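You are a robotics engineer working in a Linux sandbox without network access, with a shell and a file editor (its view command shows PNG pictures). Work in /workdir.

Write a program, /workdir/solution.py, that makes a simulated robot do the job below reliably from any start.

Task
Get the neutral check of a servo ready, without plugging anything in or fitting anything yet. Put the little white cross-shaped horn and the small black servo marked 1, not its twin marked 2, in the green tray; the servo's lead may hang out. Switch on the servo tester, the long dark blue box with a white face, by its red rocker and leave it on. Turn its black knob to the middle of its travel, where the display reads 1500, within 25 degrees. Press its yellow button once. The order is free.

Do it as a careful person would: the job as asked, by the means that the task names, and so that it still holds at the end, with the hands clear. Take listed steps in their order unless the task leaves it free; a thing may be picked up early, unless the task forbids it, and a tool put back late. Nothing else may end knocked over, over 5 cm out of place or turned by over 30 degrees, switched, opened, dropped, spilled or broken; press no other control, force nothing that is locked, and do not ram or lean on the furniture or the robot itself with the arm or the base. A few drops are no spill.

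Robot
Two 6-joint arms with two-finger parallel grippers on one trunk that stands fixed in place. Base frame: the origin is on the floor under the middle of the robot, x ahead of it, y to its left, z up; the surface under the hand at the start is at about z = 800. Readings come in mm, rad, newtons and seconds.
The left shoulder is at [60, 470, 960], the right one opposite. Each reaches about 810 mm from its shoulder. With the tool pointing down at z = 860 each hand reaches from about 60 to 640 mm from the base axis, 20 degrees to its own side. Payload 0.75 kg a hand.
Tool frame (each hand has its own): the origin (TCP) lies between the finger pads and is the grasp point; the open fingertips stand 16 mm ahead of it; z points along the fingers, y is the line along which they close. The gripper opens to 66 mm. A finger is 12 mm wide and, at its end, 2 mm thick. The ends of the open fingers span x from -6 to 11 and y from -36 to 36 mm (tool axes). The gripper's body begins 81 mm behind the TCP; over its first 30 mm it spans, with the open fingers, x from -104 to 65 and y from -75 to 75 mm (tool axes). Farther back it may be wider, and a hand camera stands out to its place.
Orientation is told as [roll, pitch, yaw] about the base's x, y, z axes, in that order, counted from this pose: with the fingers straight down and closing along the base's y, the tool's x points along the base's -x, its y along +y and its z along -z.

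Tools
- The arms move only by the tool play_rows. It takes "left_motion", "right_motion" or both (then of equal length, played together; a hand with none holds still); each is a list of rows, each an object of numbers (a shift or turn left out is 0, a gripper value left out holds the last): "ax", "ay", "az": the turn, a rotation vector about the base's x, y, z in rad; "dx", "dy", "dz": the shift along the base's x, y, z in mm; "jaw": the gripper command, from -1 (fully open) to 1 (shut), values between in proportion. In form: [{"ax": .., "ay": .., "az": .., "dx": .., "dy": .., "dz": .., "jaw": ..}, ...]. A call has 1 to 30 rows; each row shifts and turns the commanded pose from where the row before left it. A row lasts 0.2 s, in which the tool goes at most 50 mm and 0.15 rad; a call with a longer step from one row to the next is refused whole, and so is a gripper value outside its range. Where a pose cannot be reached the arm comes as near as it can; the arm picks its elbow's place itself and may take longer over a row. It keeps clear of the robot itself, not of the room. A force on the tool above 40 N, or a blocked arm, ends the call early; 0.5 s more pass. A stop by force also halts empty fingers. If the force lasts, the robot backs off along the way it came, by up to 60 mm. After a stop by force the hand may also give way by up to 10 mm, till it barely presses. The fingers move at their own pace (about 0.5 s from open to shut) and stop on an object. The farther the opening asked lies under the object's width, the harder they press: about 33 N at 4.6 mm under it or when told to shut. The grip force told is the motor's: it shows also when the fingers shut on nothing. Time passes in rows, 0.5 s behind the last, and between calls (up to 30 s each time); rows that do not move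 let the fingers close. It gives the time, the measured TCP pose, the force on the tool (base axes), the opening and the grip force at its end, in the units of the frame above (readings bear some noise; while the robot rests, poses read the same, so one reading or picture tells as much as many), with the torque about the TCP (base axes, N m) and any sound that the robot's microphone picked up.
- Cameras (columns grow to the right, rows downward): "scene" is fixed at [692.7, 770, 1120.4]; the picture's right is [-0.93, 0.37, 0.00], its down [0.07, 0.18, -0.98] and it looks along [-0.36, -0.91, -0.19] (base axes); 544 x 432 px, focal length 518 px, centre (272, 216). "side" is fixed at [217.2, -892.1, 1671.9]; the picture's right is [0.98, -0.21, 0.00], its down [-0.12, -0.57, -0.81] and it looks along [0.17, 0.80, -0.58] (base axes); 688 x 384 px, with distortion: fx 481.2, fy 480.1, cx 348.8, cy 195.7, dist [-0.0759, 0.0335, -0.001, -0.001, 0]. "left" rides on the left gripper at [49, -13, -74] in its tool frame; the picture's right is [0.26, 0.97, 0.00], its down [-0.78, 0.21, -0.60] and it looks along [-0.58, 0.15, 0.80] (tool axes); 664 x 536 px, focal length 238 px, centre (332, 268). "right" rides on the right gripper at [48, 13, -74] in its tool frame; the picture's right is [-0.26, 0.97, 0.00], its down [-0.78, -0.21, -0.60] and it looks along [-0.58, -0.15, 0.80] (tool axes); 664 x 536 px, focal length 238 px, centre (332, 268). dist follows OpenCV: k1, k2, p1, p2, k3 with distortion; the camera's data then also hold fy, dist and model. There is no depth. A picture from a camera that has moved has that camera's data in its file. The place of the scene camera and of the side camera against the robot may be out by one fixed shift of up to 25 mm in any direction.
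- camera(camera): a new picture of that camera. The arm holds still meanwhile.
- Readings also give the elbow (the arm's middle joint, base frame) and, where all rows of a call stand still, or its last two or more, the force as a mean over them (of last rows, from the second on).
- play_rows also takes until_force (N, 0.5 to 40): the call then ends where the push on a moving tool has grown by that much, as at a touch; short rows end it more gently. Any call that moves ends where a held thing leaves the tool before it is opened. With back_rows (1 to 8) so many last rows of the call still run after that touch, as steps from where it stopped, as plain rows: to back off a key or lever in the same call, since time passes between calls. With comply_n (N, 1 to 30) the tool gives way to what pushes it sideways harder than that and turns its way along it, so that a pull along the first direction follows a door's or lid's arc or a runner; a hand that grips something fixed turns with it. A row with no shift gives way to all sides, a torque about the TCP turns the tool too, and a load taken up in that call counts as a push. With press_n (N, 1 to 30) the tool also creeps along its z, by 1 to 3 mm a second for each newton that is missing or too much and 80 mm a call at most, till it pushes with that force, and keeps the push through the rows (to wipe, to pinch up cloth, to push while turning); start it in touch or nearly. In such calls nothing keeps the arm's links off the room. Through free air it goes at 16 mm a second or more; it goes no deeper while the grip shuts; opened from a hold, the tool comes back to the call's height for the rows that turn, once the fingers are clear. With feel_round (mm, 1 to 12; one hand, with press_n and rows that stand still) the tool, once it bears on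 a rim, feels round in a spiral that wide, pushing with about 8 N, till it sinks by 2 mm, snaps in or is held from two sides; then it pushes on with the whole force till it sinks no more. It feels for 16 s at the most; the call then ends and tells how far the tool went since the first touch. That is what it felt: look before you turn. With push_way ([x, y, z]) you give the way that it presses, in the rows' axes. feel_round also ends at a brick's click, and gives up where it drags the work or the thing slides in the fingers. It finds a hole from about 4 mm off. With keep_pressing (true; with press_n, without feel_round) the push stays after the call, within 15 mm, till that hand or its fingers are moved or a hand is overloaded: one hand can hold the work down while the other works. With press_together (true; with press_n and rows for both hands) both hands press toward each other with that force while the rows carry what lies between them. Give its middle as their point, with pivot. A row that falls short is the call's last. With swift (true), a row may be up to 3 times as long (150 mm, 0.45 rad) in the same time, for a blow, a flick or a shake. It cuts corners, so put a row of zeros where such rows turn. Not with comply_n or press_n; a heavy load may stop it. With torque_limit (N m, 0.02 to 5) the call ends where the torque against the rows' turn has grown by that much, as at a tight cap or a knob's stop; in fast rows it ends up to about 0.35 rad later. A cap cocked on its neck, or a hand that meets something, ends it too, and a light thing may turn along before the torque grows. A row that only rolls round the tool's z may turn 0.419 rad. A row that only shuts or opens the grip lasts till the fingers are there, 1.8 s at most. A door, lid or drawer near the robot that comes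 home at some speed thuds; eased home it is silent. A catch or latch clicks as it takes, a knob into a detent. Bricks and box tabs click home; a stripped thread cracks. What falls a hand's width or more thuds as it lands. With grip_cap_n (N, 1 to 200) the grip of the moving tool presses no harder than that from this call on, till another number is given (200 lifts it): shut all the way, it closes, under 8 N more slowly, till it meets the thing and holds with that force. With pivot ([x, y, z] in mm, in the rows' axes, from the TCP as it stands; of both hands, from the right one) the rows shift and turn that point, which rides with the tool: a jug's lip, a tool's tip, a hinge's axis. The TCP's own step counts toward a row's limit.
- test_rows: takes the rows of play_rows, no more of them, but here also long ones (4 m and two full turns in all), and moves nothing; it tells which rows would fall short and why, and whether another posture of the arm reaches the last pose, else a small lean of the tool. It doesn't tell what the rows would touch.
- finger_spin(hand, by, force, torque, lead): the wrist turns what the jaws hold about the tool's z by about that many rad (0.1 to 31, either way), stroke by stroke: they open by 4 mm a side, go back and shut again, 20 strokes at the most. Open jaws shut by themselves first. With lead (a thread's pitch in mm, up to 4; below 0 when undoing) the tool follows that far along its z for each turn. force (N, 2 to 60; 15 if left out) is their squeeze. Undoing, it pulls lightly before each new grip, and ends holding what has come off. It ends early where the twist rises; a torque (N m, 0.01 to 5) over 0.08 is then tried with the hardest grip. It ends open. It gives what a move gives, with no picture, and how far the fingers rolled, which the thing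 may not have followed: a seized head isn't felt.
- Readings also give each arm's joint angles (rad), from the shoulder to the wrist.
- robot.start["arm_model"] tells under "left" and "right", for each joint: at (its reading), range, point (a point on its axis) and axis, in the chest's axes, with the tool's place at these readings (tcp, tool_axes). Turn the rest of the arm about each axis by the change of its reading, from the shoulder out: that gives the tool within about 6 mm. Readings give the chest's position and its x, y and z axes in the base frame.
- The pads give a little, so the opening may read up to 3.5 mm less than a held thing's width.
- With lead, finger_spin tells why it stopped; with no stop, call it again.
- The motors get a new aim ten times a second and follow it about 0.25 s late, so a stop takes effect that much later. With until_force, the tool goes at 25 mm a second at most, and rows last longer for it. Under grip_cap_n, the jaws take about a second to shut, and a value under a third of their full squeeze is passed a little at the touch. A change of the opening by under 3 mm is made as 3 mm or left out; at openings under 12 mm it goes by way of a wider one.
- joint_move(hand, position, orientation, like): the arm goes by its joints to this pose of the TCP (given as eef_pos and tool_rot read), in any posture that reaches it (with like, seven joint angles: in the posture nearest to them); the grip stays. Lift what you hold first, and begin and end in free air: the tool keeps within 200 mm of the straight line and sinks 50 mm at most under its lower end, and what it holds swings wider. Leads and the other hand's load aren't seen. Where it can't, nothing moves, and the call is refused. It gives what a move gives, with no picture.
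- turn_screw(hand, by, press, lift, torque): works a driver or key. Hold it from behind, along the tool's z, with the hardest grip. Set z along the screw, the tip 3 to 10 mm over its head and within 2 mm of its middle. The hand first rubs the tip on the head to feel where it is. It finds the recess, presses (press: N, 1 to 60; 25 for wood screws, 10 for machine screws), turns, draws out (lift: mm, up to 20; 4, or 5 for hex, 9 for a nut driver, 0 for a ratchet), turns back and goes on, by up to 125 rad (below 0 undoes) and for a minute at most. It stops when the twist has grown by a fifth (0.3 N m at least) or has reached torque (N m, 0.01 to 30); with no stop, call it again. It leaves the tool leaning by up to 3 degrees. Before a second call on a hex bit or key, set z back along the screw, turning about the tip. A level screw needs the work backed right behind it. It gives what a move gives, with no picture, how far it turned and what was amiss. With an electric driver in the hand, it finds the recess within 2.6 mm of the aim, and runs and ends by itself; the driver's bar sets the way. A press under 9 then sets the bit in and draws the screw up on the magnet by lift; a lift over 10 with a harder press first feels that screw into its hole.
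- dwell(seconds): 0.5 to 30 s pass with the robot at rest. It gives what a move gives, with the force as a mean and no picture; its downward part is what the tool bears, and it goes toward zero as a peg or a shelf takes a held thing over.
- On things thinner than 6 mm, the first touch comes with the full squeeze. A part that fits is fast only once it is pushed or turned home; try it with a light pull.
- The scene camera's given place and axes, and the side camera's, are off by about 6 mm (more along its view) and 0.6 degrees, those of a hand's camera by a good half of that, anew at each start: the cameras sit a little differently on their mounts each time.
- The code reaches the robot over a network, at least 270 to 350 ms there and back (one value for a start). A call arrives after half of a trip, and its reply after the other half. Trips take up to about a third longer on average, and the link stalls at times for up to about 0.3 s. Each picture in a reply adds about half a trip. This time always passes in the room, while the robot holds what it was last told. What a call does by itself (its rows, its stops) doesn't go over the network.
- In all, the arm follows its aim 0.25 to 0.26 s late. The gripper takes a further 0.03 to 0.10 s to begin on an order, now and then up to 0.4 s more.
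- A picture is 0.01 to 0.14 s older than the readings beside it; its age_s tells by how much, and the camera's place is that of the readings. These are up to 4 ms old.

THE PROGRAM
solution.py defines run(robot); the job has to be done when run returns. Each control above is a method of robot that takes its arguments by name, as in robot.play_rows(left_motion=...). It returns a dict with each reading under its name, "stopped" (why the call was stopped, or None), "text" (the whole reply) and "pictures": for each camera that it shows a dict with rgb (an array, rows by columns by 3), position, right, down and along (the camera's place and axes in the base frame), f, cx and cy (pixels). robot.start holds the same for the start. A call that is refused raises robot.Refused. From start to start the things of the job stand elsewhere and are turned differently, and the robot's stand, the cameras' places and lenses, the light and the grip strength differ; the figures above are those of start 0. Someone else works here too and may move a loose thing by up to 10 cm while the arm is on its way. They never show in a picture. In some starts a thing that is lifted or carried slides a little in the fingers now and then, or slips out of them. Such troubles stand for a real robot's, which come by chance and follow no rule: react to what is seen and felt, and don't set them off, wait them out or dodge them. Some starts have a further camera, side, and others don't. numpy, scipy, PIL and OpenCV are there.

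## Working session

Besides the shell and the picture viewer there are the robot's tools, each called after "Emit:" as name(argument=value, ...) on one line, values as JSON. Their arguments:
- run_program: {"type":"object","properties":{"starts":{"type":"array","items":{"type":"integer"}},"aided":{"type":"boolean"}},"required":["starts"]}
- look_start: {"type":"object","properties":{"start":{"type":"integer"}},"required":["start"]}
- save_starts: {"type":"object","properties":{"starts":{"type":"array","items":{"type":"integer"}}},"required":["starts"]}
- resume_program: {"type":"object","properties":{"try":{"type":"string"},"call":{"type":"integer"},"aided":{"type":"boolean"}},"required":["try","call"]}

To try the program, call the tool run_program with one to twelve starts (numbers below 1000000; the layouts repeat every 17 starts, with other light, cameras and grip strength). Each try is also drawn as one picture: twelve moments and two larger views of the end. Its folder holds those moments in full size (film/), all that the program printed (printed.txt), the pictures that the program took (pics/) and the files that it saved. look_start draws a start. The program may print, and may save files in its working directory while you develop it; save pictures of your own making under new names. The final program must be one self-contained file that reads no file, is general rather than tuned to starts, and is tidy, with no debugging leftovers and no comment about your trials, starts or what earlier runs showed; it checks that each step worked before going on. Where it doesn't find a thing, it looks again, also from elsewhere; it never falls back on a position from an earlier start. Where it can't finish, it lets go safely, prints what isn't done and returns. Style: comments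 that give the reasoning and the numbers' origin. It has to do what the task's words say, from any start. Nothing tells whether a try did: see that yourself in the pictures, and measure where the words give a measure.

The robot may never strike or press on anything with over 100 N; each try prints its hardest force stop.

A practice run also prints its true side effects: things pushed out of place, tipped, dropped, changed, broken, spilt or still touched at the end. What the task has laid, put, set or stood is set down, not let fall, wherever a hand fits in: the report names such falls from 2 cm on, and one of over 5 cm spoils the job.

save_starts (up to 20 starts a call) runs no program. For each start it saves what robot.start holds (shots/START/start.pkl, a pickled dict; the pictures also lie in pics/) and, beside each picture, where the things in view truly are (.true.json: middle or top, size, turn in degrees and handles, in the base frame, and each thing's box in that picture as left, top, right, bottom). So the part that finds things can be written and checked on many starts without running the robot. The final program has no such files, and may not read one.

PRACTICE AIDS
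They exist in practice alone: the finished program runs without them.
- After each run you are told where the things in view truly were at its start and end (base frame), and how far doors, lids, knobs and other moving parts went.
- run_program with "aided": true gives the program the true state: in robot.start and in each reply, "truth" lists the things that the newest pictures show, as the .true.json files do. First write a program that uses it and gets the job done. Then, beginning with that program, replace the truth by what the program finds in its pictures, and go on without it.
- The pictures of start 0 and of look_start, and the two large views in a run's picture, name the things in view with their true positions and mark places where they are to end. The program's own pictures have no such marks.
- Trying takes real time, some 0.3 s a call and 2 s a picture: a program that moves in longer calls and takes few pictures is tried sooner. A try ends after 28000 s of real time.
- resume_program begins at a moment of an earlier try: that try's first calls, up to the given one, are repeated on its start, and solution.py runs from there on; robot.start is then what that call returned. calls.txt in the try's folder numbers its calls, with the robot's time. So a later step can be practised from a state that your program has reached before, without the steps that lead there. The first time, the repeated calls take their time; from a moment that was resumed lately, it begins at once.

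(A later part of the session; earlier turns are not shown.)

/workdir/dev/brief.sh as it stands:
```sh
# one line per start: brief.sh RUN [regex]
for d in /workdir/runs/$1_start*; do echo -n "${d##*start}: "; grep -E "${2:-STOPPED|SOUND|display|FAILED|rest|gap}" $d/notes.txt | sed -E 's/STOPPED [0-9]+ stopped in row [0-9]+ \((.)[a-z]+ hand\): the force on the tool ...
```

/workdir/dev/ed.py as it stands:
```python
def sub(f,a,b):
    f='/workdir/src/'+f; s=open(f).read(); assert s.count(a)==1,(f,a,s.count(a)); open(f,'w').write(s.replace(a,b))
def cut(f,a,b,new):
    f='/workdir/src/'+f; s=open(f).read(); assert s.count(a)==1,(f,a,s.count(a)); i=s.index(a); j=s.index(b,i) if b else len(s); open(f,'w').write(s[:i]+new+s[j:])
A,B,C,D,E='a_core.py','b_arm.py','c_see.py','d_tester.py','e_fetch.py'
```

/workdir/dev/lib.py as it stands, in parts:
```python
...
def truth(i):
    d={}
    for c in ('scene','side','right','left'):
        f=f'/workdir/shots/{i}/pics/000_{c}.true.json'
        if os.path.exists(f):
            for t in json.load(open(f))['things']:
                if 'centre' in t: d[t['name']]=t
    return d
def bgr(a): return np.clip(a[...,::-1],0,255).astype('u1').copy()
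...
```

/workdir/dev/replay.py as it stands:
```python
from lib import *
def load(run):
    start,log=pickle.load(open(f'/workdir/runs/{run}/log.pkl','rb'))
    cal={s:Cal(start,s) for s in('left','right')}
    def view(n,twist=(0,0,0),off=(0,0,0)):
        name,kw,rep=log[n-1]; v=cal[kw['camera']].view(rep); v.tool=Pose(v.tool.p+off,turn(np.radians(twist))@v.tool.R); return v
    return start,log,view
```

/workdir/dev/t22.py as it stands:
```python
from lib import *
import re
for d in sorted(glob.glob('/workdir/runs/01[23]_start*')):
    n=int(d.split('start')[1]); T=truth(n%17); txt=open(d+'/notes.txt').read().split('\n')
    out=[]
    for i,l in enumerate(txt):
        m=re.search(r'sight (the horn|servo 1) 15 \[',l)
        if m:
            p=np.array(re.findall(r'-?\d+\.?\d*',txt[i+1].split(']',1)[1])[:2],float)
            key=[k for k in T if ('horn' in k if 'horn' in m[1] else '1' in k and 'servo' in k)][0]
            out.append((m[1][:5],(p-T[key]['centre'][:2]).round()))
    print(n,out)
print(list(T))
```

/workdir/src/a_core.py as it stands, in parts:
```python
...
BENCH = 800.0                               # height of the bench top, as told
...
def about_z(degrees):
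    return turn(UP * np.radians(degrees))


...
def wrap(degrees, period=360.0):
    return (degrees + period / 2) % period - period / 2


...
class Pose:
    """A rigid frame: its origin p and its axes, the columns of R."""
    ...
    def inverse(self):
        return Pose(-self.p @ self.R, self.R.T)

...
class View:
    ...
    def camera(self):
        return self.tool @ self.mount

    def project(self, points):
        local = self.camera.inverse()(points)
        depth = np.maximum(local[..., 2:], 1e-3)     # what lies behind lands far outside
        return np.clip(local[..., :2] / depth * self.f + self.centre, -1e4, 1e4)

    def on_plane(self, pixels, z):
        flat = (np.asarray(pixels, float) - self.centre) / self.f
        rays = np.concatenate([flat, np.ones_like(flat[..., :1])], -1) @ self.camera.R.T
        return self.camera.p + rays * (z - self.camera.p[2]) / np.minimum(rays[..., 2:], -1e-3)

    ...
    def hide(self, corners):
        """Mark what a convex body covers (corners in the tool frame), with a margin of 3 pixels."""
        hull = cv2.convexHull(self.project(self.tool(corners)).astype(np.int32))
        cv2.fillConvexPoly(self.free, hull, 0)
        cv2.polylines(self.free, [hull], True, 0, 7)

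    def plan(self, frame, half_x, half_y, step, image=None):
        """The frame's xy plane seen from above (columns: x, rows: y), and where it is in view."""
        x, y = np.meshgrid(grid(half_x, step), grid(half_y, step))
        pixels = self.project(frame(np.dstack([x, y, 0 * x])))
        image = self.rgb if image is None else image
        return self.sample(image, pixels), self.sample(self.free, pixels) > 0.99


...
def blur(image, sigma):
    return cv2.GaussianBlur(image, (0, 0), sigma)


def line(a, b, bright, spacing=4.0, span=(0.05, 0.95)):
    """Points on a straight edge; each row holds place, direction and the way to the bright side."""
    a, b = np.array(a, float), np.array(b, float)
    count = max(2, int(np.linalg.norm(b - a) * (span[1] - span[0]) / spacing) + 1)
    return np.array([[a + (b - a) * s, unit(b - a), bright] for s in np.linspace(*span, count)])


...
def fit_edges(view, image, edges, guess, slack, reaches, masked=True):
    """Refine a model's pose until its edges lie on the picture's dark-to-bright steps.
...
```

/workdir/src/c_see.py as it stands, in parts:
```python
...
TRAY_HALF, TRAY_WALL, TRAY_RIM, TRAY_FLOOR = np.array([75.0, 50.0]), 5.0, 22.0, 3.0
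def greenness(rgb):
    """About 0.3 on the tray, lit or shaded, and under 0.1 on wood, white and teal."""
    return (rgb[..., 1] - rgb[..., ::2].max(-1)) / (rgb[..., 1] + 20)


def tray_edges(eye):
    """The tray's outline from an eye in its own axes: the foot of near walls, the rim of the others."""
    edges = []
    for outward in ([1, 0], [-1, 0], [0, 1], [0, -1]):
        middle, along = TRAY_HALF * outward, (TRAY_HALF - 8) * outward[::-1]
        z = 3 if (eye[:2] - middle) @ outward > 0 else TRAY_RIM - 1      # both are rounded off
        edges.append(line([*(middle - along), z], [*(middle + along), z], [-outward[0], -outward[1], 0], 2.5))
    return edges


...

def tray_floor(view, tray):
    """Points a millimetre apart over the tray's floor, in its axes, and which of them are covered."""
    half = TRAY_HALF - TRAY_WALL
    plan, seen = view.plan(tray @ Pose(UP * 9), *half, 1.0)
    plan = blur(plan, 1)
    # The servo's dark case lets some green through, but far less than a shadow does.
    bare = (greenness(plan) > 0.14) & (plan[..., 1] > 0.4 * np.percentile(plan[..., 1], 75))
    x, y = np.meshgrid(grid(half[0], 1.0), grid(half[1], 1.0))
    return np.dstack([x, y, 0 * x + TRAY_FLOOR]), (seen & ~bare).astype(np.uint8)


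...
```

View /tmp/a.png

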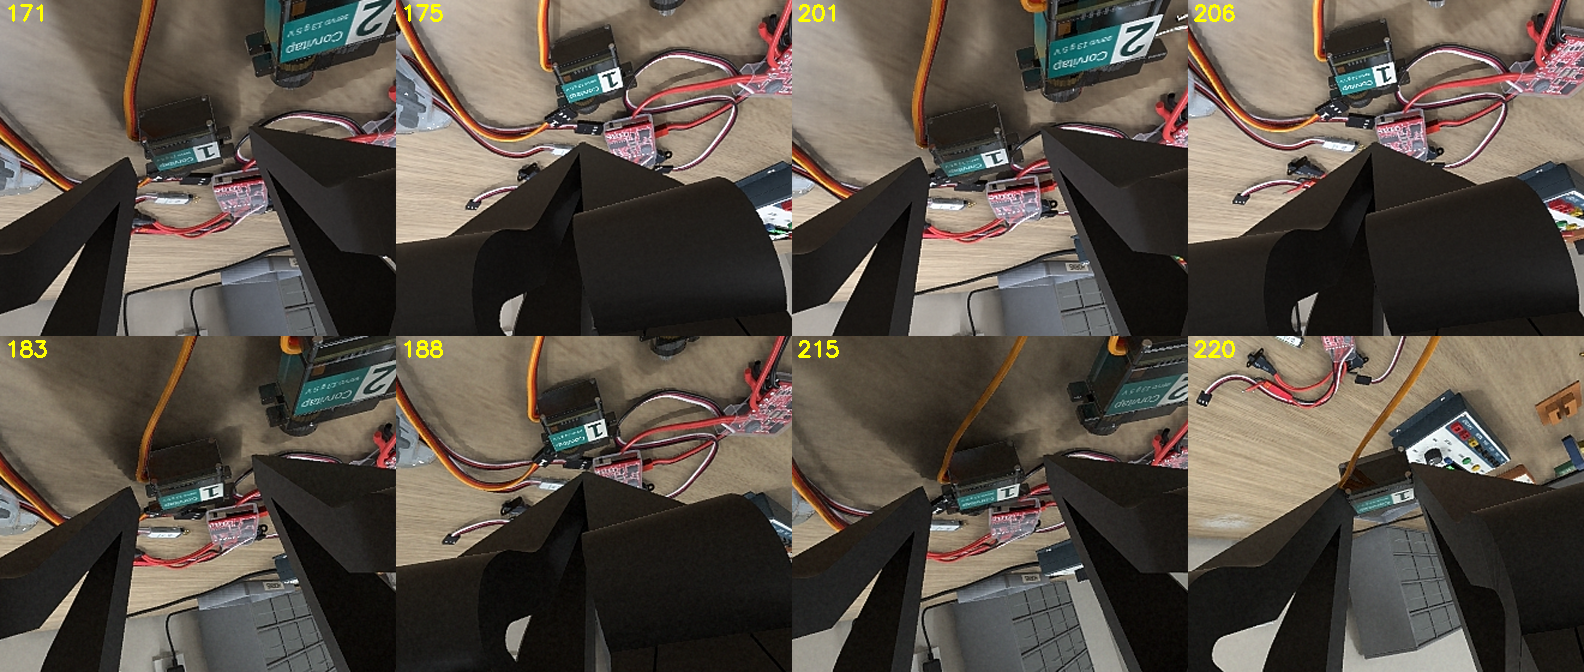

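```bash
cd /workdir/dev && sed -i "s/key=\[k for k.*/key='cross servo horn' if 'horn' in m[1] else 'number one micro servo'/" t22.py && python t22.py | sed 's/array//g'
```

```text
71 [('the h', ([ 0., -4.])), ('servo', ([-2., -3.]))]
72 [('the h', ([-1., -0.])), ('servo', ([-4.,  1.]))]
73 [('the h', ([0., 4.])), ('servo', ([  4., -11.]))]
74 [('the h', ([-1.,  6.])), ('servo', ([-3.,  0.]))]
75 [('the h', ([-3., -8.])), ('servo', ([-3., -4.]))]
76 [('the h', ([-2.,  2.])), ('servo', ([-6.,  3.]))]
77 [('the h', ([ 2., -1.])), ('servo', ([-2.,  1.]))]
78 [('the h', ([2., 2.])), ('servo', ([  7., -13.]))]
79 [('the h', ([2., 2.])), ('servo', ([ 0., -2.])), ('servo', ([-4.,  2.])), ('servo', ([-3.,  5.]))]
80 [('the h', ([ 2., -2.])), ('servo', ([-3., -2.]))]
81 [('the h', ([-4.,  2.])), ('servo', ([-4.,  2.]))]
82 [('the h', ([ 5., 12.])), ('servo', ([-2., -7.]))]
83 [('the h', ([6., 6.])), ('servo', ([  4., -10.]))]
84 [('the h', ([2., 8.])), ('servo', ([-1., -1.]))]
85 [('the h', ([0., 1.])), ('servo', ([  6., -11.])), ('servo', ([  9., -11.]))]
86 [('the h', ([-3., -4.])), ('servo', ([-2., -4.]))]
['cross servo horn', 'number one micro servo', 'passed parts tray', 'tester power switch', 'pulse knob', 'centre button', 'power bank', 'cable tie', 'motor wire', 'big speed controller', 'brass standoff', 'number two micro servo', 'servo lead', 'servo holder']
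```

```bash
cd /workdir && cp -r src old/src_013 && cd dev && cat > /tmp/e.py <<'E'
from ed import *
cut(C,'def tray_edges(eye):','def tray_floor(','''def green_of(view):
    """Where the picture is green, and where that can be told: not behind fingers or the orange lead."""
    rgb = blur(view.rgb, 0.8)
    # Red against blue is about 0.16 on wood, and over 0.5 on all three wires of the lead.
    lead = rgb[..., 0] - rgb[..., 2] > 0.38 * (rgb[..., 0] + rgb[..., 2] + 20)
    known = (view.free > 0) & (cv2.dilate(lead.astype(np.uint8), np.ones((5, 5))) == 0)
    return known & (greenness(rgb) > 0.14), known


def match_tray(view, guess):
    """Slide and turn the tray's silhouette over the green. Returns its pose and the share in common.

    This goes by areas, so it also works where a part of the tray is hidden or out of the picture.
    """
    green, known = (mask[::2, ::2] for mask in green_of(view))
    # The corners are rounded with a radius of about 8, and so, by 2, are foot and rim.
    corners = [[x * (TRAY_HALF[0] - a), y * (TRAY_HALF[1] - b), z] for x, y, (a, b), z in
               product((-1, 1), (-1, 1), ((0, 5), (5, 0)), (2, TRAY_RIM - 1))]

    def placed(change):
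        return Pose(guess.p + change[:3] * [10, 10, 3], about_z(5 * change[3]) @ guess.R)

    def overlap(change):
        shape = np.zeros(green.shape, np.uint8)
        hull = cv2.convexHull((view.project(placed(change)(corners)) * 4).astype(np.int32))
        cv2.fillConvexPoly(shape, hull, 1, shift=3)
        shape = known & (shape > 0)
        return np.count_nonzero(shape & green) / max(np.count_nonzero(shape | green), 400)

    def mismatch(change):
        # Of poses that look alike the nearest wins; the height is known to a few millimetres.
        return -overlap(change) + 0.002 * (np.linalg.norm(change) + change[2] ** 2)

    change = np.zeros(4)
    for step in (2.0, -0.7):
        change = minimize(mismatch, change, method="Nelder-Mead", options=dict(
            initial_simplex=change + step * np.vstack([np.zeros(4), np.eye(4)]), xatol=0.05, fatol=1e-3)).x
    return placed(change), overlap(change)


def find_tray(view):
    """The best match of the tray in a view, as match_tray gives it, or (None, 0)."""
    blobs = cv2.morphologyEx(green_of(view)[0].astype(np.uint8), cv2.MORPH_CLOSE, np.ones((29, 29)))
    best = None, 0.0
    for contour in cv2.findContours(blobs, cv2.RETR_EXTERNAL, cv2.CHAIN_APPROX_SIMPLE)[0]:
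        outline = view.on_plane(cv2.convexHull(contour)[:, 0], BENCH + 15)[:, :2].astype(np.float32)
        centre, sides, angle = cv2.minAreaRect(outline)
        # Nothing else that is green is a quarter of the tray's size; far blobs smear out in plan.
        if cv2.contourArea(contour) < 600 or min(sides) < 50 or not 75 < max(sides) < 230:
            continue
        for yaw in (angle, angle + 90):
            best = max(best, match_tray(view, Pose([*centre, BENCH], about_z(yaw))), key=lambda fit: fit[1])
    return best


def fit_tray(view, guess):
    """The tray's exact pose from its edges, good enough to level the arm by, or None."""
    eye, edges = guess.inverse()(view.camera.p), []
    for outward in ([1, 0], [-1, 0], [0, 1], [0, -1]):
        middle, along = TRAY_HALF * outward, (TRAY_HALF - 8) * outward[::-1]
        # The outline runs along the foot of the walls that face the eye, and the rim of the others.
        z = 3 if (eye[:2] - middle) @ outward > 0 else TRAY_RIM - 1
        edges.append(line([*(middle - along), z], [*(middle + along), z], [-outward[0], -outward[1], 0], 2.5))
    image = blur(view.rgb[..., 1] - view.rgb[..., 0] + 60, 0.6)
    pose, _, fits = fit_edges(view, image, np.concatenate(edges), guess, [8, 8, 8, 4, 4, 4], [10, 6, 3, 2, 2])
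    return pose if fits.mean() > 0.7 else None


''')
E
python /tmp/e.py; cat > t23.py <<'E'
# offline: tray matching in all logged views
from replay import *
import re,time
def nums(s): return np.array(re.findall(r'-?\d+\.?\d*',s),float)
for d in sorted(glob.glob('/workdir/runs/01[23]_start*')):
    run=d.split('/')[-1]; start,log,view=load(run); n0=int(run.split('start')[1]); T=truth(n0%17)['passed parts tray']
    out=[]; last=None
    for l in open(d+'/notes.txt'):
        m=re.match(r'\[(\d+)\] (tray|there) (.*)',l)
        if not m: continue
        n=int(m[1])
        if m[2]=='tray':
            v=nums(m[3]); 
            if last is None or abs(v[5:8]).max()<9: last=v
            vw=view(n,last[5:8],last[8:11]); t=time.time(); p,s=find_tray(vw); dt=time.time()-t
            f=fit_tray(vw,p) if p else None
            out.append(f"{n}{'h' if vw.gap<60 else ''}:{s:.2f}"+(f" {(p.p-last[:3]).round().astype(int)}{wrap(p.yaw-last[3],180):.0f}" if p else '')+('' if f else ' nofit'))
        else:
            vw=view(n,last[5:8],last[8:11]); g=Pose(last[:3],about_z(last[3]))
            vw.hide([(x,y,z) for x in(-14,22) for y in(-17,17) for z in(0,26)]) if vw.gap>18 else None
            p,s=match_tray(vw,g)
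            out.append(f"{n}T:{s:.2f} {(p.p-g.p).round().astype(int)}{wrap(p.yaw-g.yaw):.0f}")
    print(n0,' | '.join(out).replace('  ',' ').replace('[ ','['))
print(dt)
E
python t23.py
```

```text
Traceback (most recent call last):
  File "/tmp/e.py", line 1, in <module>
    from ed import *
ModuleNotFoundError: No module named 'ed'
Traceback (most recent call last):
  File "/workdir/dev/t23.py", line 21, in <module>
    p,s=match_tray(vw,g)
        ^^^^^^^^^^
NameError: name 'match_tray' is not defined
```

```bash
cd /workdir/dev && cp ed.py /tmp/ && python /tmp/e.py && python t23.py
```

```text
71 84:0.99 [1 0 -1]-0 | 112T:0.94 [1 0 -2]-0 | 126:0.97 [0 0 -1]1 | 136:0.96 [2 3 -3]-0 | 166T:0.96 [-2 2 -3]0 | 168T:0.97 [0 3 -3]-1 | 183:0.93 [2 2 -3]-1 | 187:0.93 [2 2 -2]1
72 92:0.98 [0 0 -1]-1 | 119T:0.94 [0 1 1]-1 | 133:0.96 [0 0 -1]0 | 144:0.97 [0 0 -2]0 | 173T:0.96 [-3 2 0]0 | 175T:0.98 [-3 4 0]0 | 188:0.94 [0 0 0]-0 | 192:0.93 [0 0 0]-0
73 94:0.96 [-1 1 0]-0 | 119T:0.93 [-2 1 2]-0 | 133:0.94 [0 -1 -2]-0 | 144:0.97 [0 0 0]1 | 175T:0.97 [7 -3 3]-0 | 177T:0.99 [11 -5 4]-1 | 194:0.95 [0 1 -3]0 | 198:0.95 [0 0 -2]-0
74 137:0.99 [0 0 0]-0 | 167T:0.93 [1 0 1]-0 | 180:0.96 [0 0 -2]0 | 191:0.97 [0 0 1]0 | 216T:0.97 [-3 1 1]-0 | 218T:0.97 [-2 3 0]0 | 231:0.95 [0 0 -1]0 | 235:0.94 [0 0 -2]0
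75 91:0.98 [0 0 -2]0 | 118T:0.87 [0 -1 -2]1 | 132:0.95 [0 0 0]-0 | 142:0.98 [0 0 -1]-0 | 171T:0.94 [-2 2 0]0 | 173T:0.97 [2 3 1]1 | 189:0.95 [0 1 -3]-0 | 193:0.95 [0 1 -2]1
76 91:0.99 [0 0 -2]1 | 118T:0.94 [0 0 -2]1 | 132:0.96 [1 0 -2]0 | 142:0.93 [1 3 -3]-0 | 169T:0.95 [3 0 -3]1 | 171T:0.96 [2 1 -3]2 | 185:0.90 [-1 -2 0]-1 | 189:0.90 [-1 -2 -2]-2
77 100:0.99 [0 0 0]-0 | 129T:0.95 [-2 -2 1]-0 | 142:0.96 [0 0 -1]0 | 152:0.96 [0 1 -2]-0 | 183T:0.95 [-6 2 -1]-1 | 185T:0.96 [-3 3 0]0 | 199:0.91 [4 -10  2]1 | 203:0.89 [3 -12  3]-1
78 114:0.98 [0 0 0]1 | 144T:0.95 [0 0 2]0 | 157:0.95 [0 0 0]0 | 168:0.95 [1 0 -2]0 | 198T:0.97 [10 0 1]-1 | 200T:0.98 [16 0 1]-2 | 214:0.93 [1 -5 1]1 | 218:0.93 [0 -6 2]0
79 100:0.98 [0 -1 -1]-0 | 128T:0.91 [2 -2 3]-0 | 142:0.95 [0 -1 -1]-0 | 152:0.97 [-1 -1 0]-0 | 183:0.97 [0 1 -2]0 | 214:0.97 [0 0 -1]0 | 245T:0.99 [-1 0 1]0 | 247T:0.98 [10 2 2]1 | 261:0.94 [0 0 -1]1 | 265:0.94 [0 0 -1]0
80 95:0.98 [0 0 0]-0 | 124T:0.94 [3 1 1]-0 | 138:0.95 [0 0 1]0 | 149:0.96 [0 0 -1]-1 | 181T:0.97 [-6 1 0]-2 | 183T:0.96 [-2 1 2]-1 | 197:0.93 [0 0 0]0 | 201:0.91 [6 -10  4]0
81 90:0.99 [0 -1 -1]0 | 117T:0.93 [-2 -2 0]1 | 130:0.97 [0 0 -2]1 | 140:0.96 [0 1 -1]0 | 170T:0.97 [-9 3 0]-1 | 172T:0.96 [-4 7 0]3 | 179h:0.95 [0 1 -1]-0 | 183T:0.98 [-6 0 -3]-1 | 189h:0.95 [-1 1 -2]-0 | 193T:0.96 [-7 3 -3]-1 | 200h:0.94 [-1 3 -1]-0 | 204T:0.95 [-7 4 -4]-2 | 211h:0.95 [-1 3 -1]-0 | 215T:0.93 [-17 -7  2]-3 | 222h:0.92 [1 4 -2]-1 nofit | 226T:0.92 [-12 -4  0]-2 | 233h:0.92 [0 4 -2]-1 nofit | 237T:0.95 [-11 -5  1]-2 | 260:0.96 [1 3 -2]-1
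82 111:0.98 [-1 1 0]1 | 135T:0.90 [4 2 6]0 | 147:0.95 [0 1 0]0 | 157:0.95 [0 0 -2]1 | 188T:0.96 [-4 0 -1]0 | 190T:0.93 [2 2 -1]-3 | 205:0.90 [0 0 -1]-0 | 209:0.91 [0 0 -1]-0
83 105:0.96 [0 0 0]-0 | 136T:0.90 [2 3 3]-0 | 149:0.93 [-1 0 0]-0 | 160:0.98 [0 0 -2]0 | 189T:0.98 [4 -3 1]-1 | 191T:0.99 [8 -3 1]-1 | 204:0.94 [2 -1 4]4 | 208:0.94 [2 -2 5]3
84 100:0.99 [0 0 0]-0 | 126T:0.94 [0 1 3]-0 | 138:0.96 [0 0 0]-1 | 148:0.96 [0 1 -2]1 | 176T:0.97 [-3 0 -1]0 | 178T:0.98 [-3 -1 0]1 | 193:0.92 [5 -9 2]-0 | 197:0.92 [3 -11  7]-2
85 99:0.95 [1 -2 -1]-1 | 128T:0.91 [0 -1 0]-0 | 134h:0.96 [-1 1 -1]-0 nofit | 137T:0.93 [-5 3 -2]-0 | 151:0.94 [1 -1 -2]-1 | 162:0.98 [-1 0 -1]0 | 197:0.98 [0 0 -1]0 | 226h:0.84 [-20 -16 -2]-0 nofit | 245h:0.94 [-1 0 -2]-0 | 249T:0.92 [12 -7 0]3 | 251T:0.88 [27 -15 -3]2 | 257T:0.96 [-19 -14  5]-12 | 265:0.96 [0 0 -1]0 | 269:0.96 [0 0 -2]-0
86 97:0.99 [0 0 -2]-0 | 128T:0.93 [0 -3 -2]-0 | 142:0.96 [0 0 -1]-1 | 152:0.98 [1 0 -1]-0 | 183T:0.98 [0 0 0]-0 | 185T:0.98 [4 -1 0]-0 | 198:0.95 [0 0 -2]-0 | 202:0.94 [0 0 -2]-0
0.09631180763244629
```

```bash
cd /workdir/dev && cat > t24.py <<'E'
from replay import *
import re
def nums(s): return np.array(re.findall(r'-?\d+\.?\d*',s),float)
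ims=[]
for a in sys.argv[1:]:
    run,n=a.split(':'); n=int(n); start,log,view=load(run); last=None
    for l in open(f'/workdir/runs/{run}/notes.txt'):
        m=re.match(r'\[(\d+)\] (tray) (.*)',l)
        if m and int(m[1])<=n: last=nums(m[3]); ln=int(m[1])
    vw=view(n,last[5:8],last[8:11]); g=Pose(last[:3],about_z(last[3]))
    if 18<vw.gap<60: vw.hide([(x,y,z) for x in(-14,22) for y in(-17,17) for z in(0,26)])
    p,s=find_tray(vw) if ln==n else match_tray(vw,g)
    gr,kn=green_of(vw); im=vw.rgb.copy(); im[~kn]=im[~kn]*0.5+[0,0,100]; im[gr]+=[0,50,0]; im=bgr(im)
    for P,c in((g,(0,255,255)),(p,(0,0,255))):
        co=[[x*75,y*50,z] for x,y,z in product((-1,1),(-1,1),(2,21))]
        cv2.polylines(im,[cv2.convexHull(vw.project(P(co)).astype(np.int32))],True,c,1)
    cv2.putText(im,a[-6:]+' %.2f'%s,(5,20),0,.6,(255,255,255),2); ims.append(im[:330,70:600])
while len(ims)%3: ims.append(ims[0]*0)
cv2.imwrite('/tmp/a.png',np.vstack([np.hstack(ims[i:i+3]) for i in range(0,len(ims),3)]))
E
python t24.py 013_start77:203 013_start84:197 013_start85:226 013_start85:249 013_start85:251 013_start85:257
```

```text
(no output)
```

View /tmp/a.png

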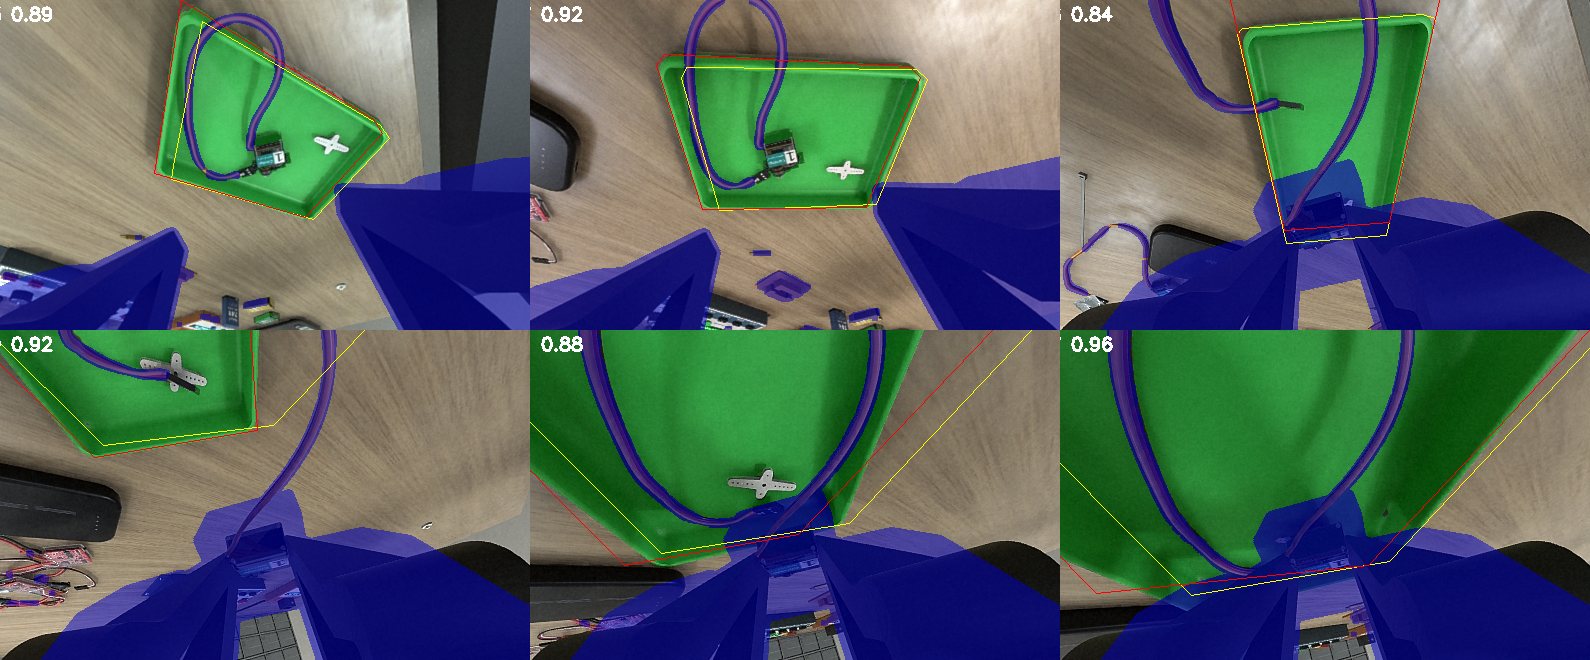

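```bash
cd /workdir/dev && cat > /tmp/e.py <<'E'
from ed import *
cut(C,'    green, known = (mask[::2, ::2]','def find_tray(','''    green, known = green_of(view)
    rows, columns = 4 * np.argwhere(known[::4, ::4]).T
    eye = view.camera.p
    rays = view.on_plane(np.c_[columns, rows], BENCH) - eye
    near = np.linalg.norm(eye + rays - guess.p, axis=1) < 230
    green, slopes = green[rows, columns][near], rays[near, :2] / rays[near, 2:]

    def placed(change):
        return Pose(guess.p + change[:3] * [10, 10, 3], about_z(5 * change[3]) @ guess.R)

    def overlap(change):
        # A pixel shows the tray if its ray is within the walls at their foot, middle or rim.
        tray = placed(change)
        start, way = tray.inverse()(eye), tray.R[:2, :2].T @ slopes.T
        beyond = [(np.abs(start[:2, None] + way * (z - start[2])) - TRAY_HALF[:, None]).max(0)
                  for z in (2, TRAY_RIM / 2, TRAY_RIM - 1)]
        shape = np.clip(0.5 - np.min(beyond, axis=0) / 2, 0, 1)
        return (shape * green).sum() / max(np.maximum(shape, green).sum(), 100)

    def mismatch(change):
        # Of poses that look alike the nearest wins; the height is known to a few millimetres.
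        return -overlap(change) + 0.003 * (np.linalg.norm(change) + change[2] ** 2)

    change = np.zeros(4)
    for step in (2.0, -1.5, 0.7):
        change = minimize(mismatch, change, method="Nelder-Mead", options=dict(
            initial_simplex=change + step * np.vstack([np.zeros(4), np.eye(4)]), xatol=0.05, fatol=1e-3)).x
    return placed(change), overlap(change)


''')
E
python /tmp/e.py && python t23.py | sed -E 's/ \| /|/g' | tail -11
```

```text
77 100:0.98 [-1 0 1]-0|129T:0.93 [-2 -2 2]-0|142:0.96 [0 0 0]-0|152:0.95 [0 1 0]-1|183T:0.95 [-6 2 0]-1|185T:0.96 [-5 2 0]-2|199:0.90 [3 -11  3]0|203:0.89 [3 -13  4]-1
78 114:0.98 [-1 1 1]0|144T:0.93 [0 0 3]0|157:0.96 [0 0 0]0|168:0.95 [1 0 -1]0|198T:0.96 [10 0 1]-1|200T:0.97 [16 0 2]-1|214:0.93 [0 -5 2]1|218:0.93 [0 -6 3]0
79 100:0.98 [-1 0 0]-0|128T:0.89 [2 -1 3]-0|142:0.95 [0 0 -1]-0|152:0.96 [-1 -1 1]-0|183:0.96 [0 0 0]0|214:0.96 [0 0 0]0|245T:0.97 [0 0 1]-0|247T:0.99 [0 -1 2]0|261:0.94 [0 0 0]0|265:0.94 [0 -1 0]0
80 95:0.97 [0 1 1]-0|124T:0.92 [3 1 1]-0|138:0.95 [0 0 1]0|149:0.96 [0 0 0]-1|181T:0.96 [-7 1 1]-2|183T:0.96 [-2 1 1]-1|197:0.92 [0 -1 1]0|201:0.91 [6 -10  5]0
81 90:0.98 [0 0 0]0|117T:0.93 [-2 -2 0]1|130:0.96 [0 0 0]1|140:0.95 [1 0 0]-0|170T:0.97 [-9 3 0]-1|172T:0.95 [-4 6 0]2|179h:0.94 [0 1 0]-0|183T:0.97 [-6 0 -2]-1|189h:0.95 [-1 1 -1]-0|193T:0.96 [-8 3 -2]-1|200h:0.94 [-1 2 0]-0|204T:0.95 [-8 4 -3]-1|211h:0.95 [-1 3 0]-1|215T:0.92 [-15 -4 -1]-3|222h:0.92 [0 4 -1]-1|226T:0.91 [-11 -3  0]-2|233h:0.92 [0 4 -1]-1 nofit|237T:0.95 [-11 -3  0]-2|260:0.96 [1 3 0]-1
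82 111:0.97 [-1 2 2]1|135T:0.88 [4 2 5]0|147:0.95 [0 1 1]0|157:0.95 [0 0 -1]1|188T:0.96 [-3 0 0]0|190T:0.93 [2 2 -1]-2|205:0.90 [0 0 0]0|209:0.90 [0 0 0]-0
83 105:0.97 [-1 0 1]-0|136T:0.90 [2 3 2]-0|149:0.94 [0 0 0]-0|160:0.97 [0 0 0]-0|189T:0.97 [4 -2 1]-0|191T:0.99 [6 -5 2]-1|204:0.92 [2 -1 4]4|208:0.92 [2 -3 5]3
84 100:0.98 [0 1 1]-0|126T:0.93 [0 1 4]-0|138:0.95 [0 0 0]-1|148:0.97 [0 0 -1]0|176T:0.96 [-3 0 0]1|178T:0.98 [-3 0 0]1|193:0.92 [4 -9 5]-1|197:0.92 [3 -11  9]-2
85 99:0.95 [1 -1 -1]-0|128T:0.90 [0 -2 0]-0|134h:0.95 [-1 1 0]-0 nofit|137T:0.92 [-4 3 -1]-1|151:0.94 [1 -1 -1]-1|162:0.97 [-1 0 0]0|197:0.97 [-1 0 1]-0|226h:0.83 [-21 -17 -1]-0 nofit|245h:0.83 [-17 -14 -1]-0 nofit|249T:0.93 [10 -7 2]1|251T:0.97 [12 5 0]-2|257T:0.99 [2 -3 2]-0|265:0.95 [0 0 0]-0|269:0.95 [0 0 0]0
86 97:0.98 [0 0 -1]-0|128T:0.91 [0 -3 -1]-0|142:0.96 [0 0 0]-0|152:0.97 [0 0 0]-0|183T:0.97 [0 0 1]-0|185T:0.97 [3 -1 0]-0|198:0.94 [0 0 0]-0|202:0.93 [0 0 0]-0
0.12935280799865723
```

```bash
cd /workdir/dev && head -14 ../runs/013_start78/notes.txt | cut -c1-150; python calls.py 013_start78 14-42 | cut -c1-175; sh brief.sh 013 "STOPPED|SOUND"; sh brief.sh 012 "STOPPED|SOUND"
```

```text
[12] display dark
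[24] STOPPED 24 stopped in row 3 (left hand): the force on the tool passed its limit at 40 N (the readings are from after the stop); the commanded pos
[24] SOUND 24 heard: click
[28] display dark
[37] SOUND 37 heard: click
[41] display 1000
[43] display 1000
[67] display 1290
[77] STOPPED 77 stopped in row 8 (left hand): the force on the tool passed its limit at 40 N (the readings are from after the stop); the commanded pos
[80] STOPPED 80 stopped in row 4 (left hand): the force on the tool passed its limit at 40 N (the readings are from after the stop); the commanded pos
[90] display 1490
[92] display 1490
[103] SOUND 103 heard: click
[107] display centred
14 play_ l 6 sl 41 tot [ 37.2  26.7 -21.6] tip [697.8 238.3 875.7] dq [ 58 101 -96  -3 -30 -14] F [-10   4   3] gap 0.0  
15 camera left
16 play_ l 4 sl 43 tot [ -3.2  -2.4 -29.3] tip [698.  237.8 852.7] dq [  0  28  23  -4 -48   7] F [ 7 -2  5] gap 0.0  
17 play_ l 3 sl 44 tot [ 1.1 -0.3  0.7] tip [697.6 237.7 850.1] dq [ 0  4  2  0 -4  2] F [-3  1  4] gap 0.0  
18 camera left
19 play_ l 3 sl 44 tot [-1.1 -0.1 -6.7] tip [698.4 237.5 845.9] dq [ -2   5   7   9 -17 -15] F [ 6 -2  5] gap 0.0  
20 play_ l 5 sl 45 tot [ -3.3   8.2 -24.8] tip [699.4 238.7 834.8] dq [  2  17   3   5 -20   0] F [11 -5  9] gap 0.0  
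21 play_ l 3 sl 45 tot [-2.   3.6 -7.3] tip [699.4 238.9 834.6] dq [ 0  0  0 -2 -1  0] F [-4 -1  9] gap 0.0  
22 play_ l 4 sl 45 tot [-2.8  4.8 -9.7] tip [699.5 238.7 834.2] dq [ 0  0  2 -3 -4  0] F [ 25 -14  14] gap 0.0  
23 play_ l 4 sl 45 tot [ -3.7   6.  -11.9] tip [699.5 238.9 834.1] dq [ 2  0  2 -4  0  1] F [ 12 -10  12] gap 0.0  
24 play_ l 4 sl 45 tot [ -4.9   7.2 -14.1] tip [700.9 241.6 833.6] dq [ 3  2  0  0 -3  0] F [ 6 -2  1] gap 0.0 stopped in row 3  CLICK
25 joint l 0 sl 45 tot  tip [700.5 240.8 833.5] dq [0 0 0 0 0 0] F [-2  0 -2] gap 0.0  
26 play_ l 5 sl 40 tot [-0.3 -0.  59.9] tip [699.3 242.2 873.7] dq [  0 -51 -45   4 103  -1] F [11 -5 -6] gap 0.0  
27 play_ l 7 sl 56 tot [-42.  -31.   17.9] tip [662.2 210.3 898.7] dq [ -63 -118  132  -12   -2   24] F [ 26 -11  -2] gap 65.8  
28 camera left
29 play_ l 4 sl 56 tot [0. 0. 0.] tip [660.2 209.9 898.6] dq [-1 -2  2  0  7  3] F [12 -6 -5] gap 0.0  
30 play_ l 8 sl 39 tot [ 40.   30.4 -46.1] tip [698.5 238.  875.2] dq [  59  124 -147   10    7  -19] F [-20   6   2] gap 0.0  
31 camera left
32 play_ l 5 sl 44 tot [ -2.5  -3.1 -28.2] tip [699.2 237.2 853.2] dq [ -2  19  44   5 -79 -10] F [ 8 -1  6] gap 0.0  
33 play_ l 3 sl 44 tot [-0.4  1.1 -0. ] tip [697.2 237.3 849.2] dq [ 0  5  0 -5 11 10] F [-19   8   2] gap 0.0  
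34 play_ l 4 sl 43 tot [ 4.6 -1.5 31.2] tip [698.  236.5 851. ] dq [ 0  0 -5 -8  0  4] F [12 -6 -6] gap 0.0  
35 camera left
36 play_ l 4 sl 44 tot [ -4.8   1.7 -38.3] tip [698.5 237.6 846. ] dq [  0   7   5  13 -14 -16] F [ 3 -2  4] gap 0.0  
37 play_ l 5 sl 46 tot [ -4.1   6.8 -25. ] tip [696.2 239.2 832.3] dq [  2  11  24  -5 -25  10] F [15 -6 10] gap 0.0  CLICK
38 play_ l 3 sl 46 tot [-2.   3.6 -7.3] tip [696.3 239.2 832.3] dq [ 0 -2  0  0 -1 -1] F [-10   0   8] gap 0.0  
39 play_ l 7 sl 42 tot [ 6.4 -9.4 95.9] tip [694.2 241.1 873.9] dq [  2 -56 -38   0 103  -4] F [ -4   2 -10] gap 0.0  
40 play_ l 6 sl 55 tot [-37.4 -29.2  18. ] tip [661.7 210.5 900.1] dq [ -58 -106  108  -15    1   32] F [ 27 -11  -2] gap 65.6  
41 camera left
42 play_ l 3 sl 55 tot [  3.2   2.9 -16.3] tip [661.7 212.  900.3] dq [ 4  0  0 -4  6  7] F [-22   9  -2] gap 65.6  

77: [23] click [42] STOPl [68] STOPl [89] click 
78: [24] STOPl [24] click [37] click [77] STOPl [80] STOPl [103] click 
79: [23] click [59] STOPl [62] STOPl [66] STOPl [89] click [173] STOPPED 173 stopped in row 7 (right hand): the held thing left the tool; the commanded pose is now the measured one [204] STOPPED 204 stopped in row 1 (right hand): the held thing left the tool; the commanded pose is now the measured one 
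80: [21] click [84] click 
81: [21] click [79] click 
82: [21] click [41] STOPl [43] STOPl [62] STOPl [100] click 
83: [22] click [47] STOPl [72] STOPl [74] STOPl [94] click 
84: [24] click [89] click 
85: [21] click [88] click [186] STOPPED 186 stopped in row 1 (right hand): the held thing left the tool; the commanded pose is now the measured one 
86: [25] click [86] click 
71: [20] click [74] click 
72: [23] click [81] click 
73: [22] click [83] click 
74: [20] click [37] STOPl [57] STOPl [78] STOPl [104] STOPl [126] click 
75: [24] click [80] click 
76: [24] click [80] click 
```

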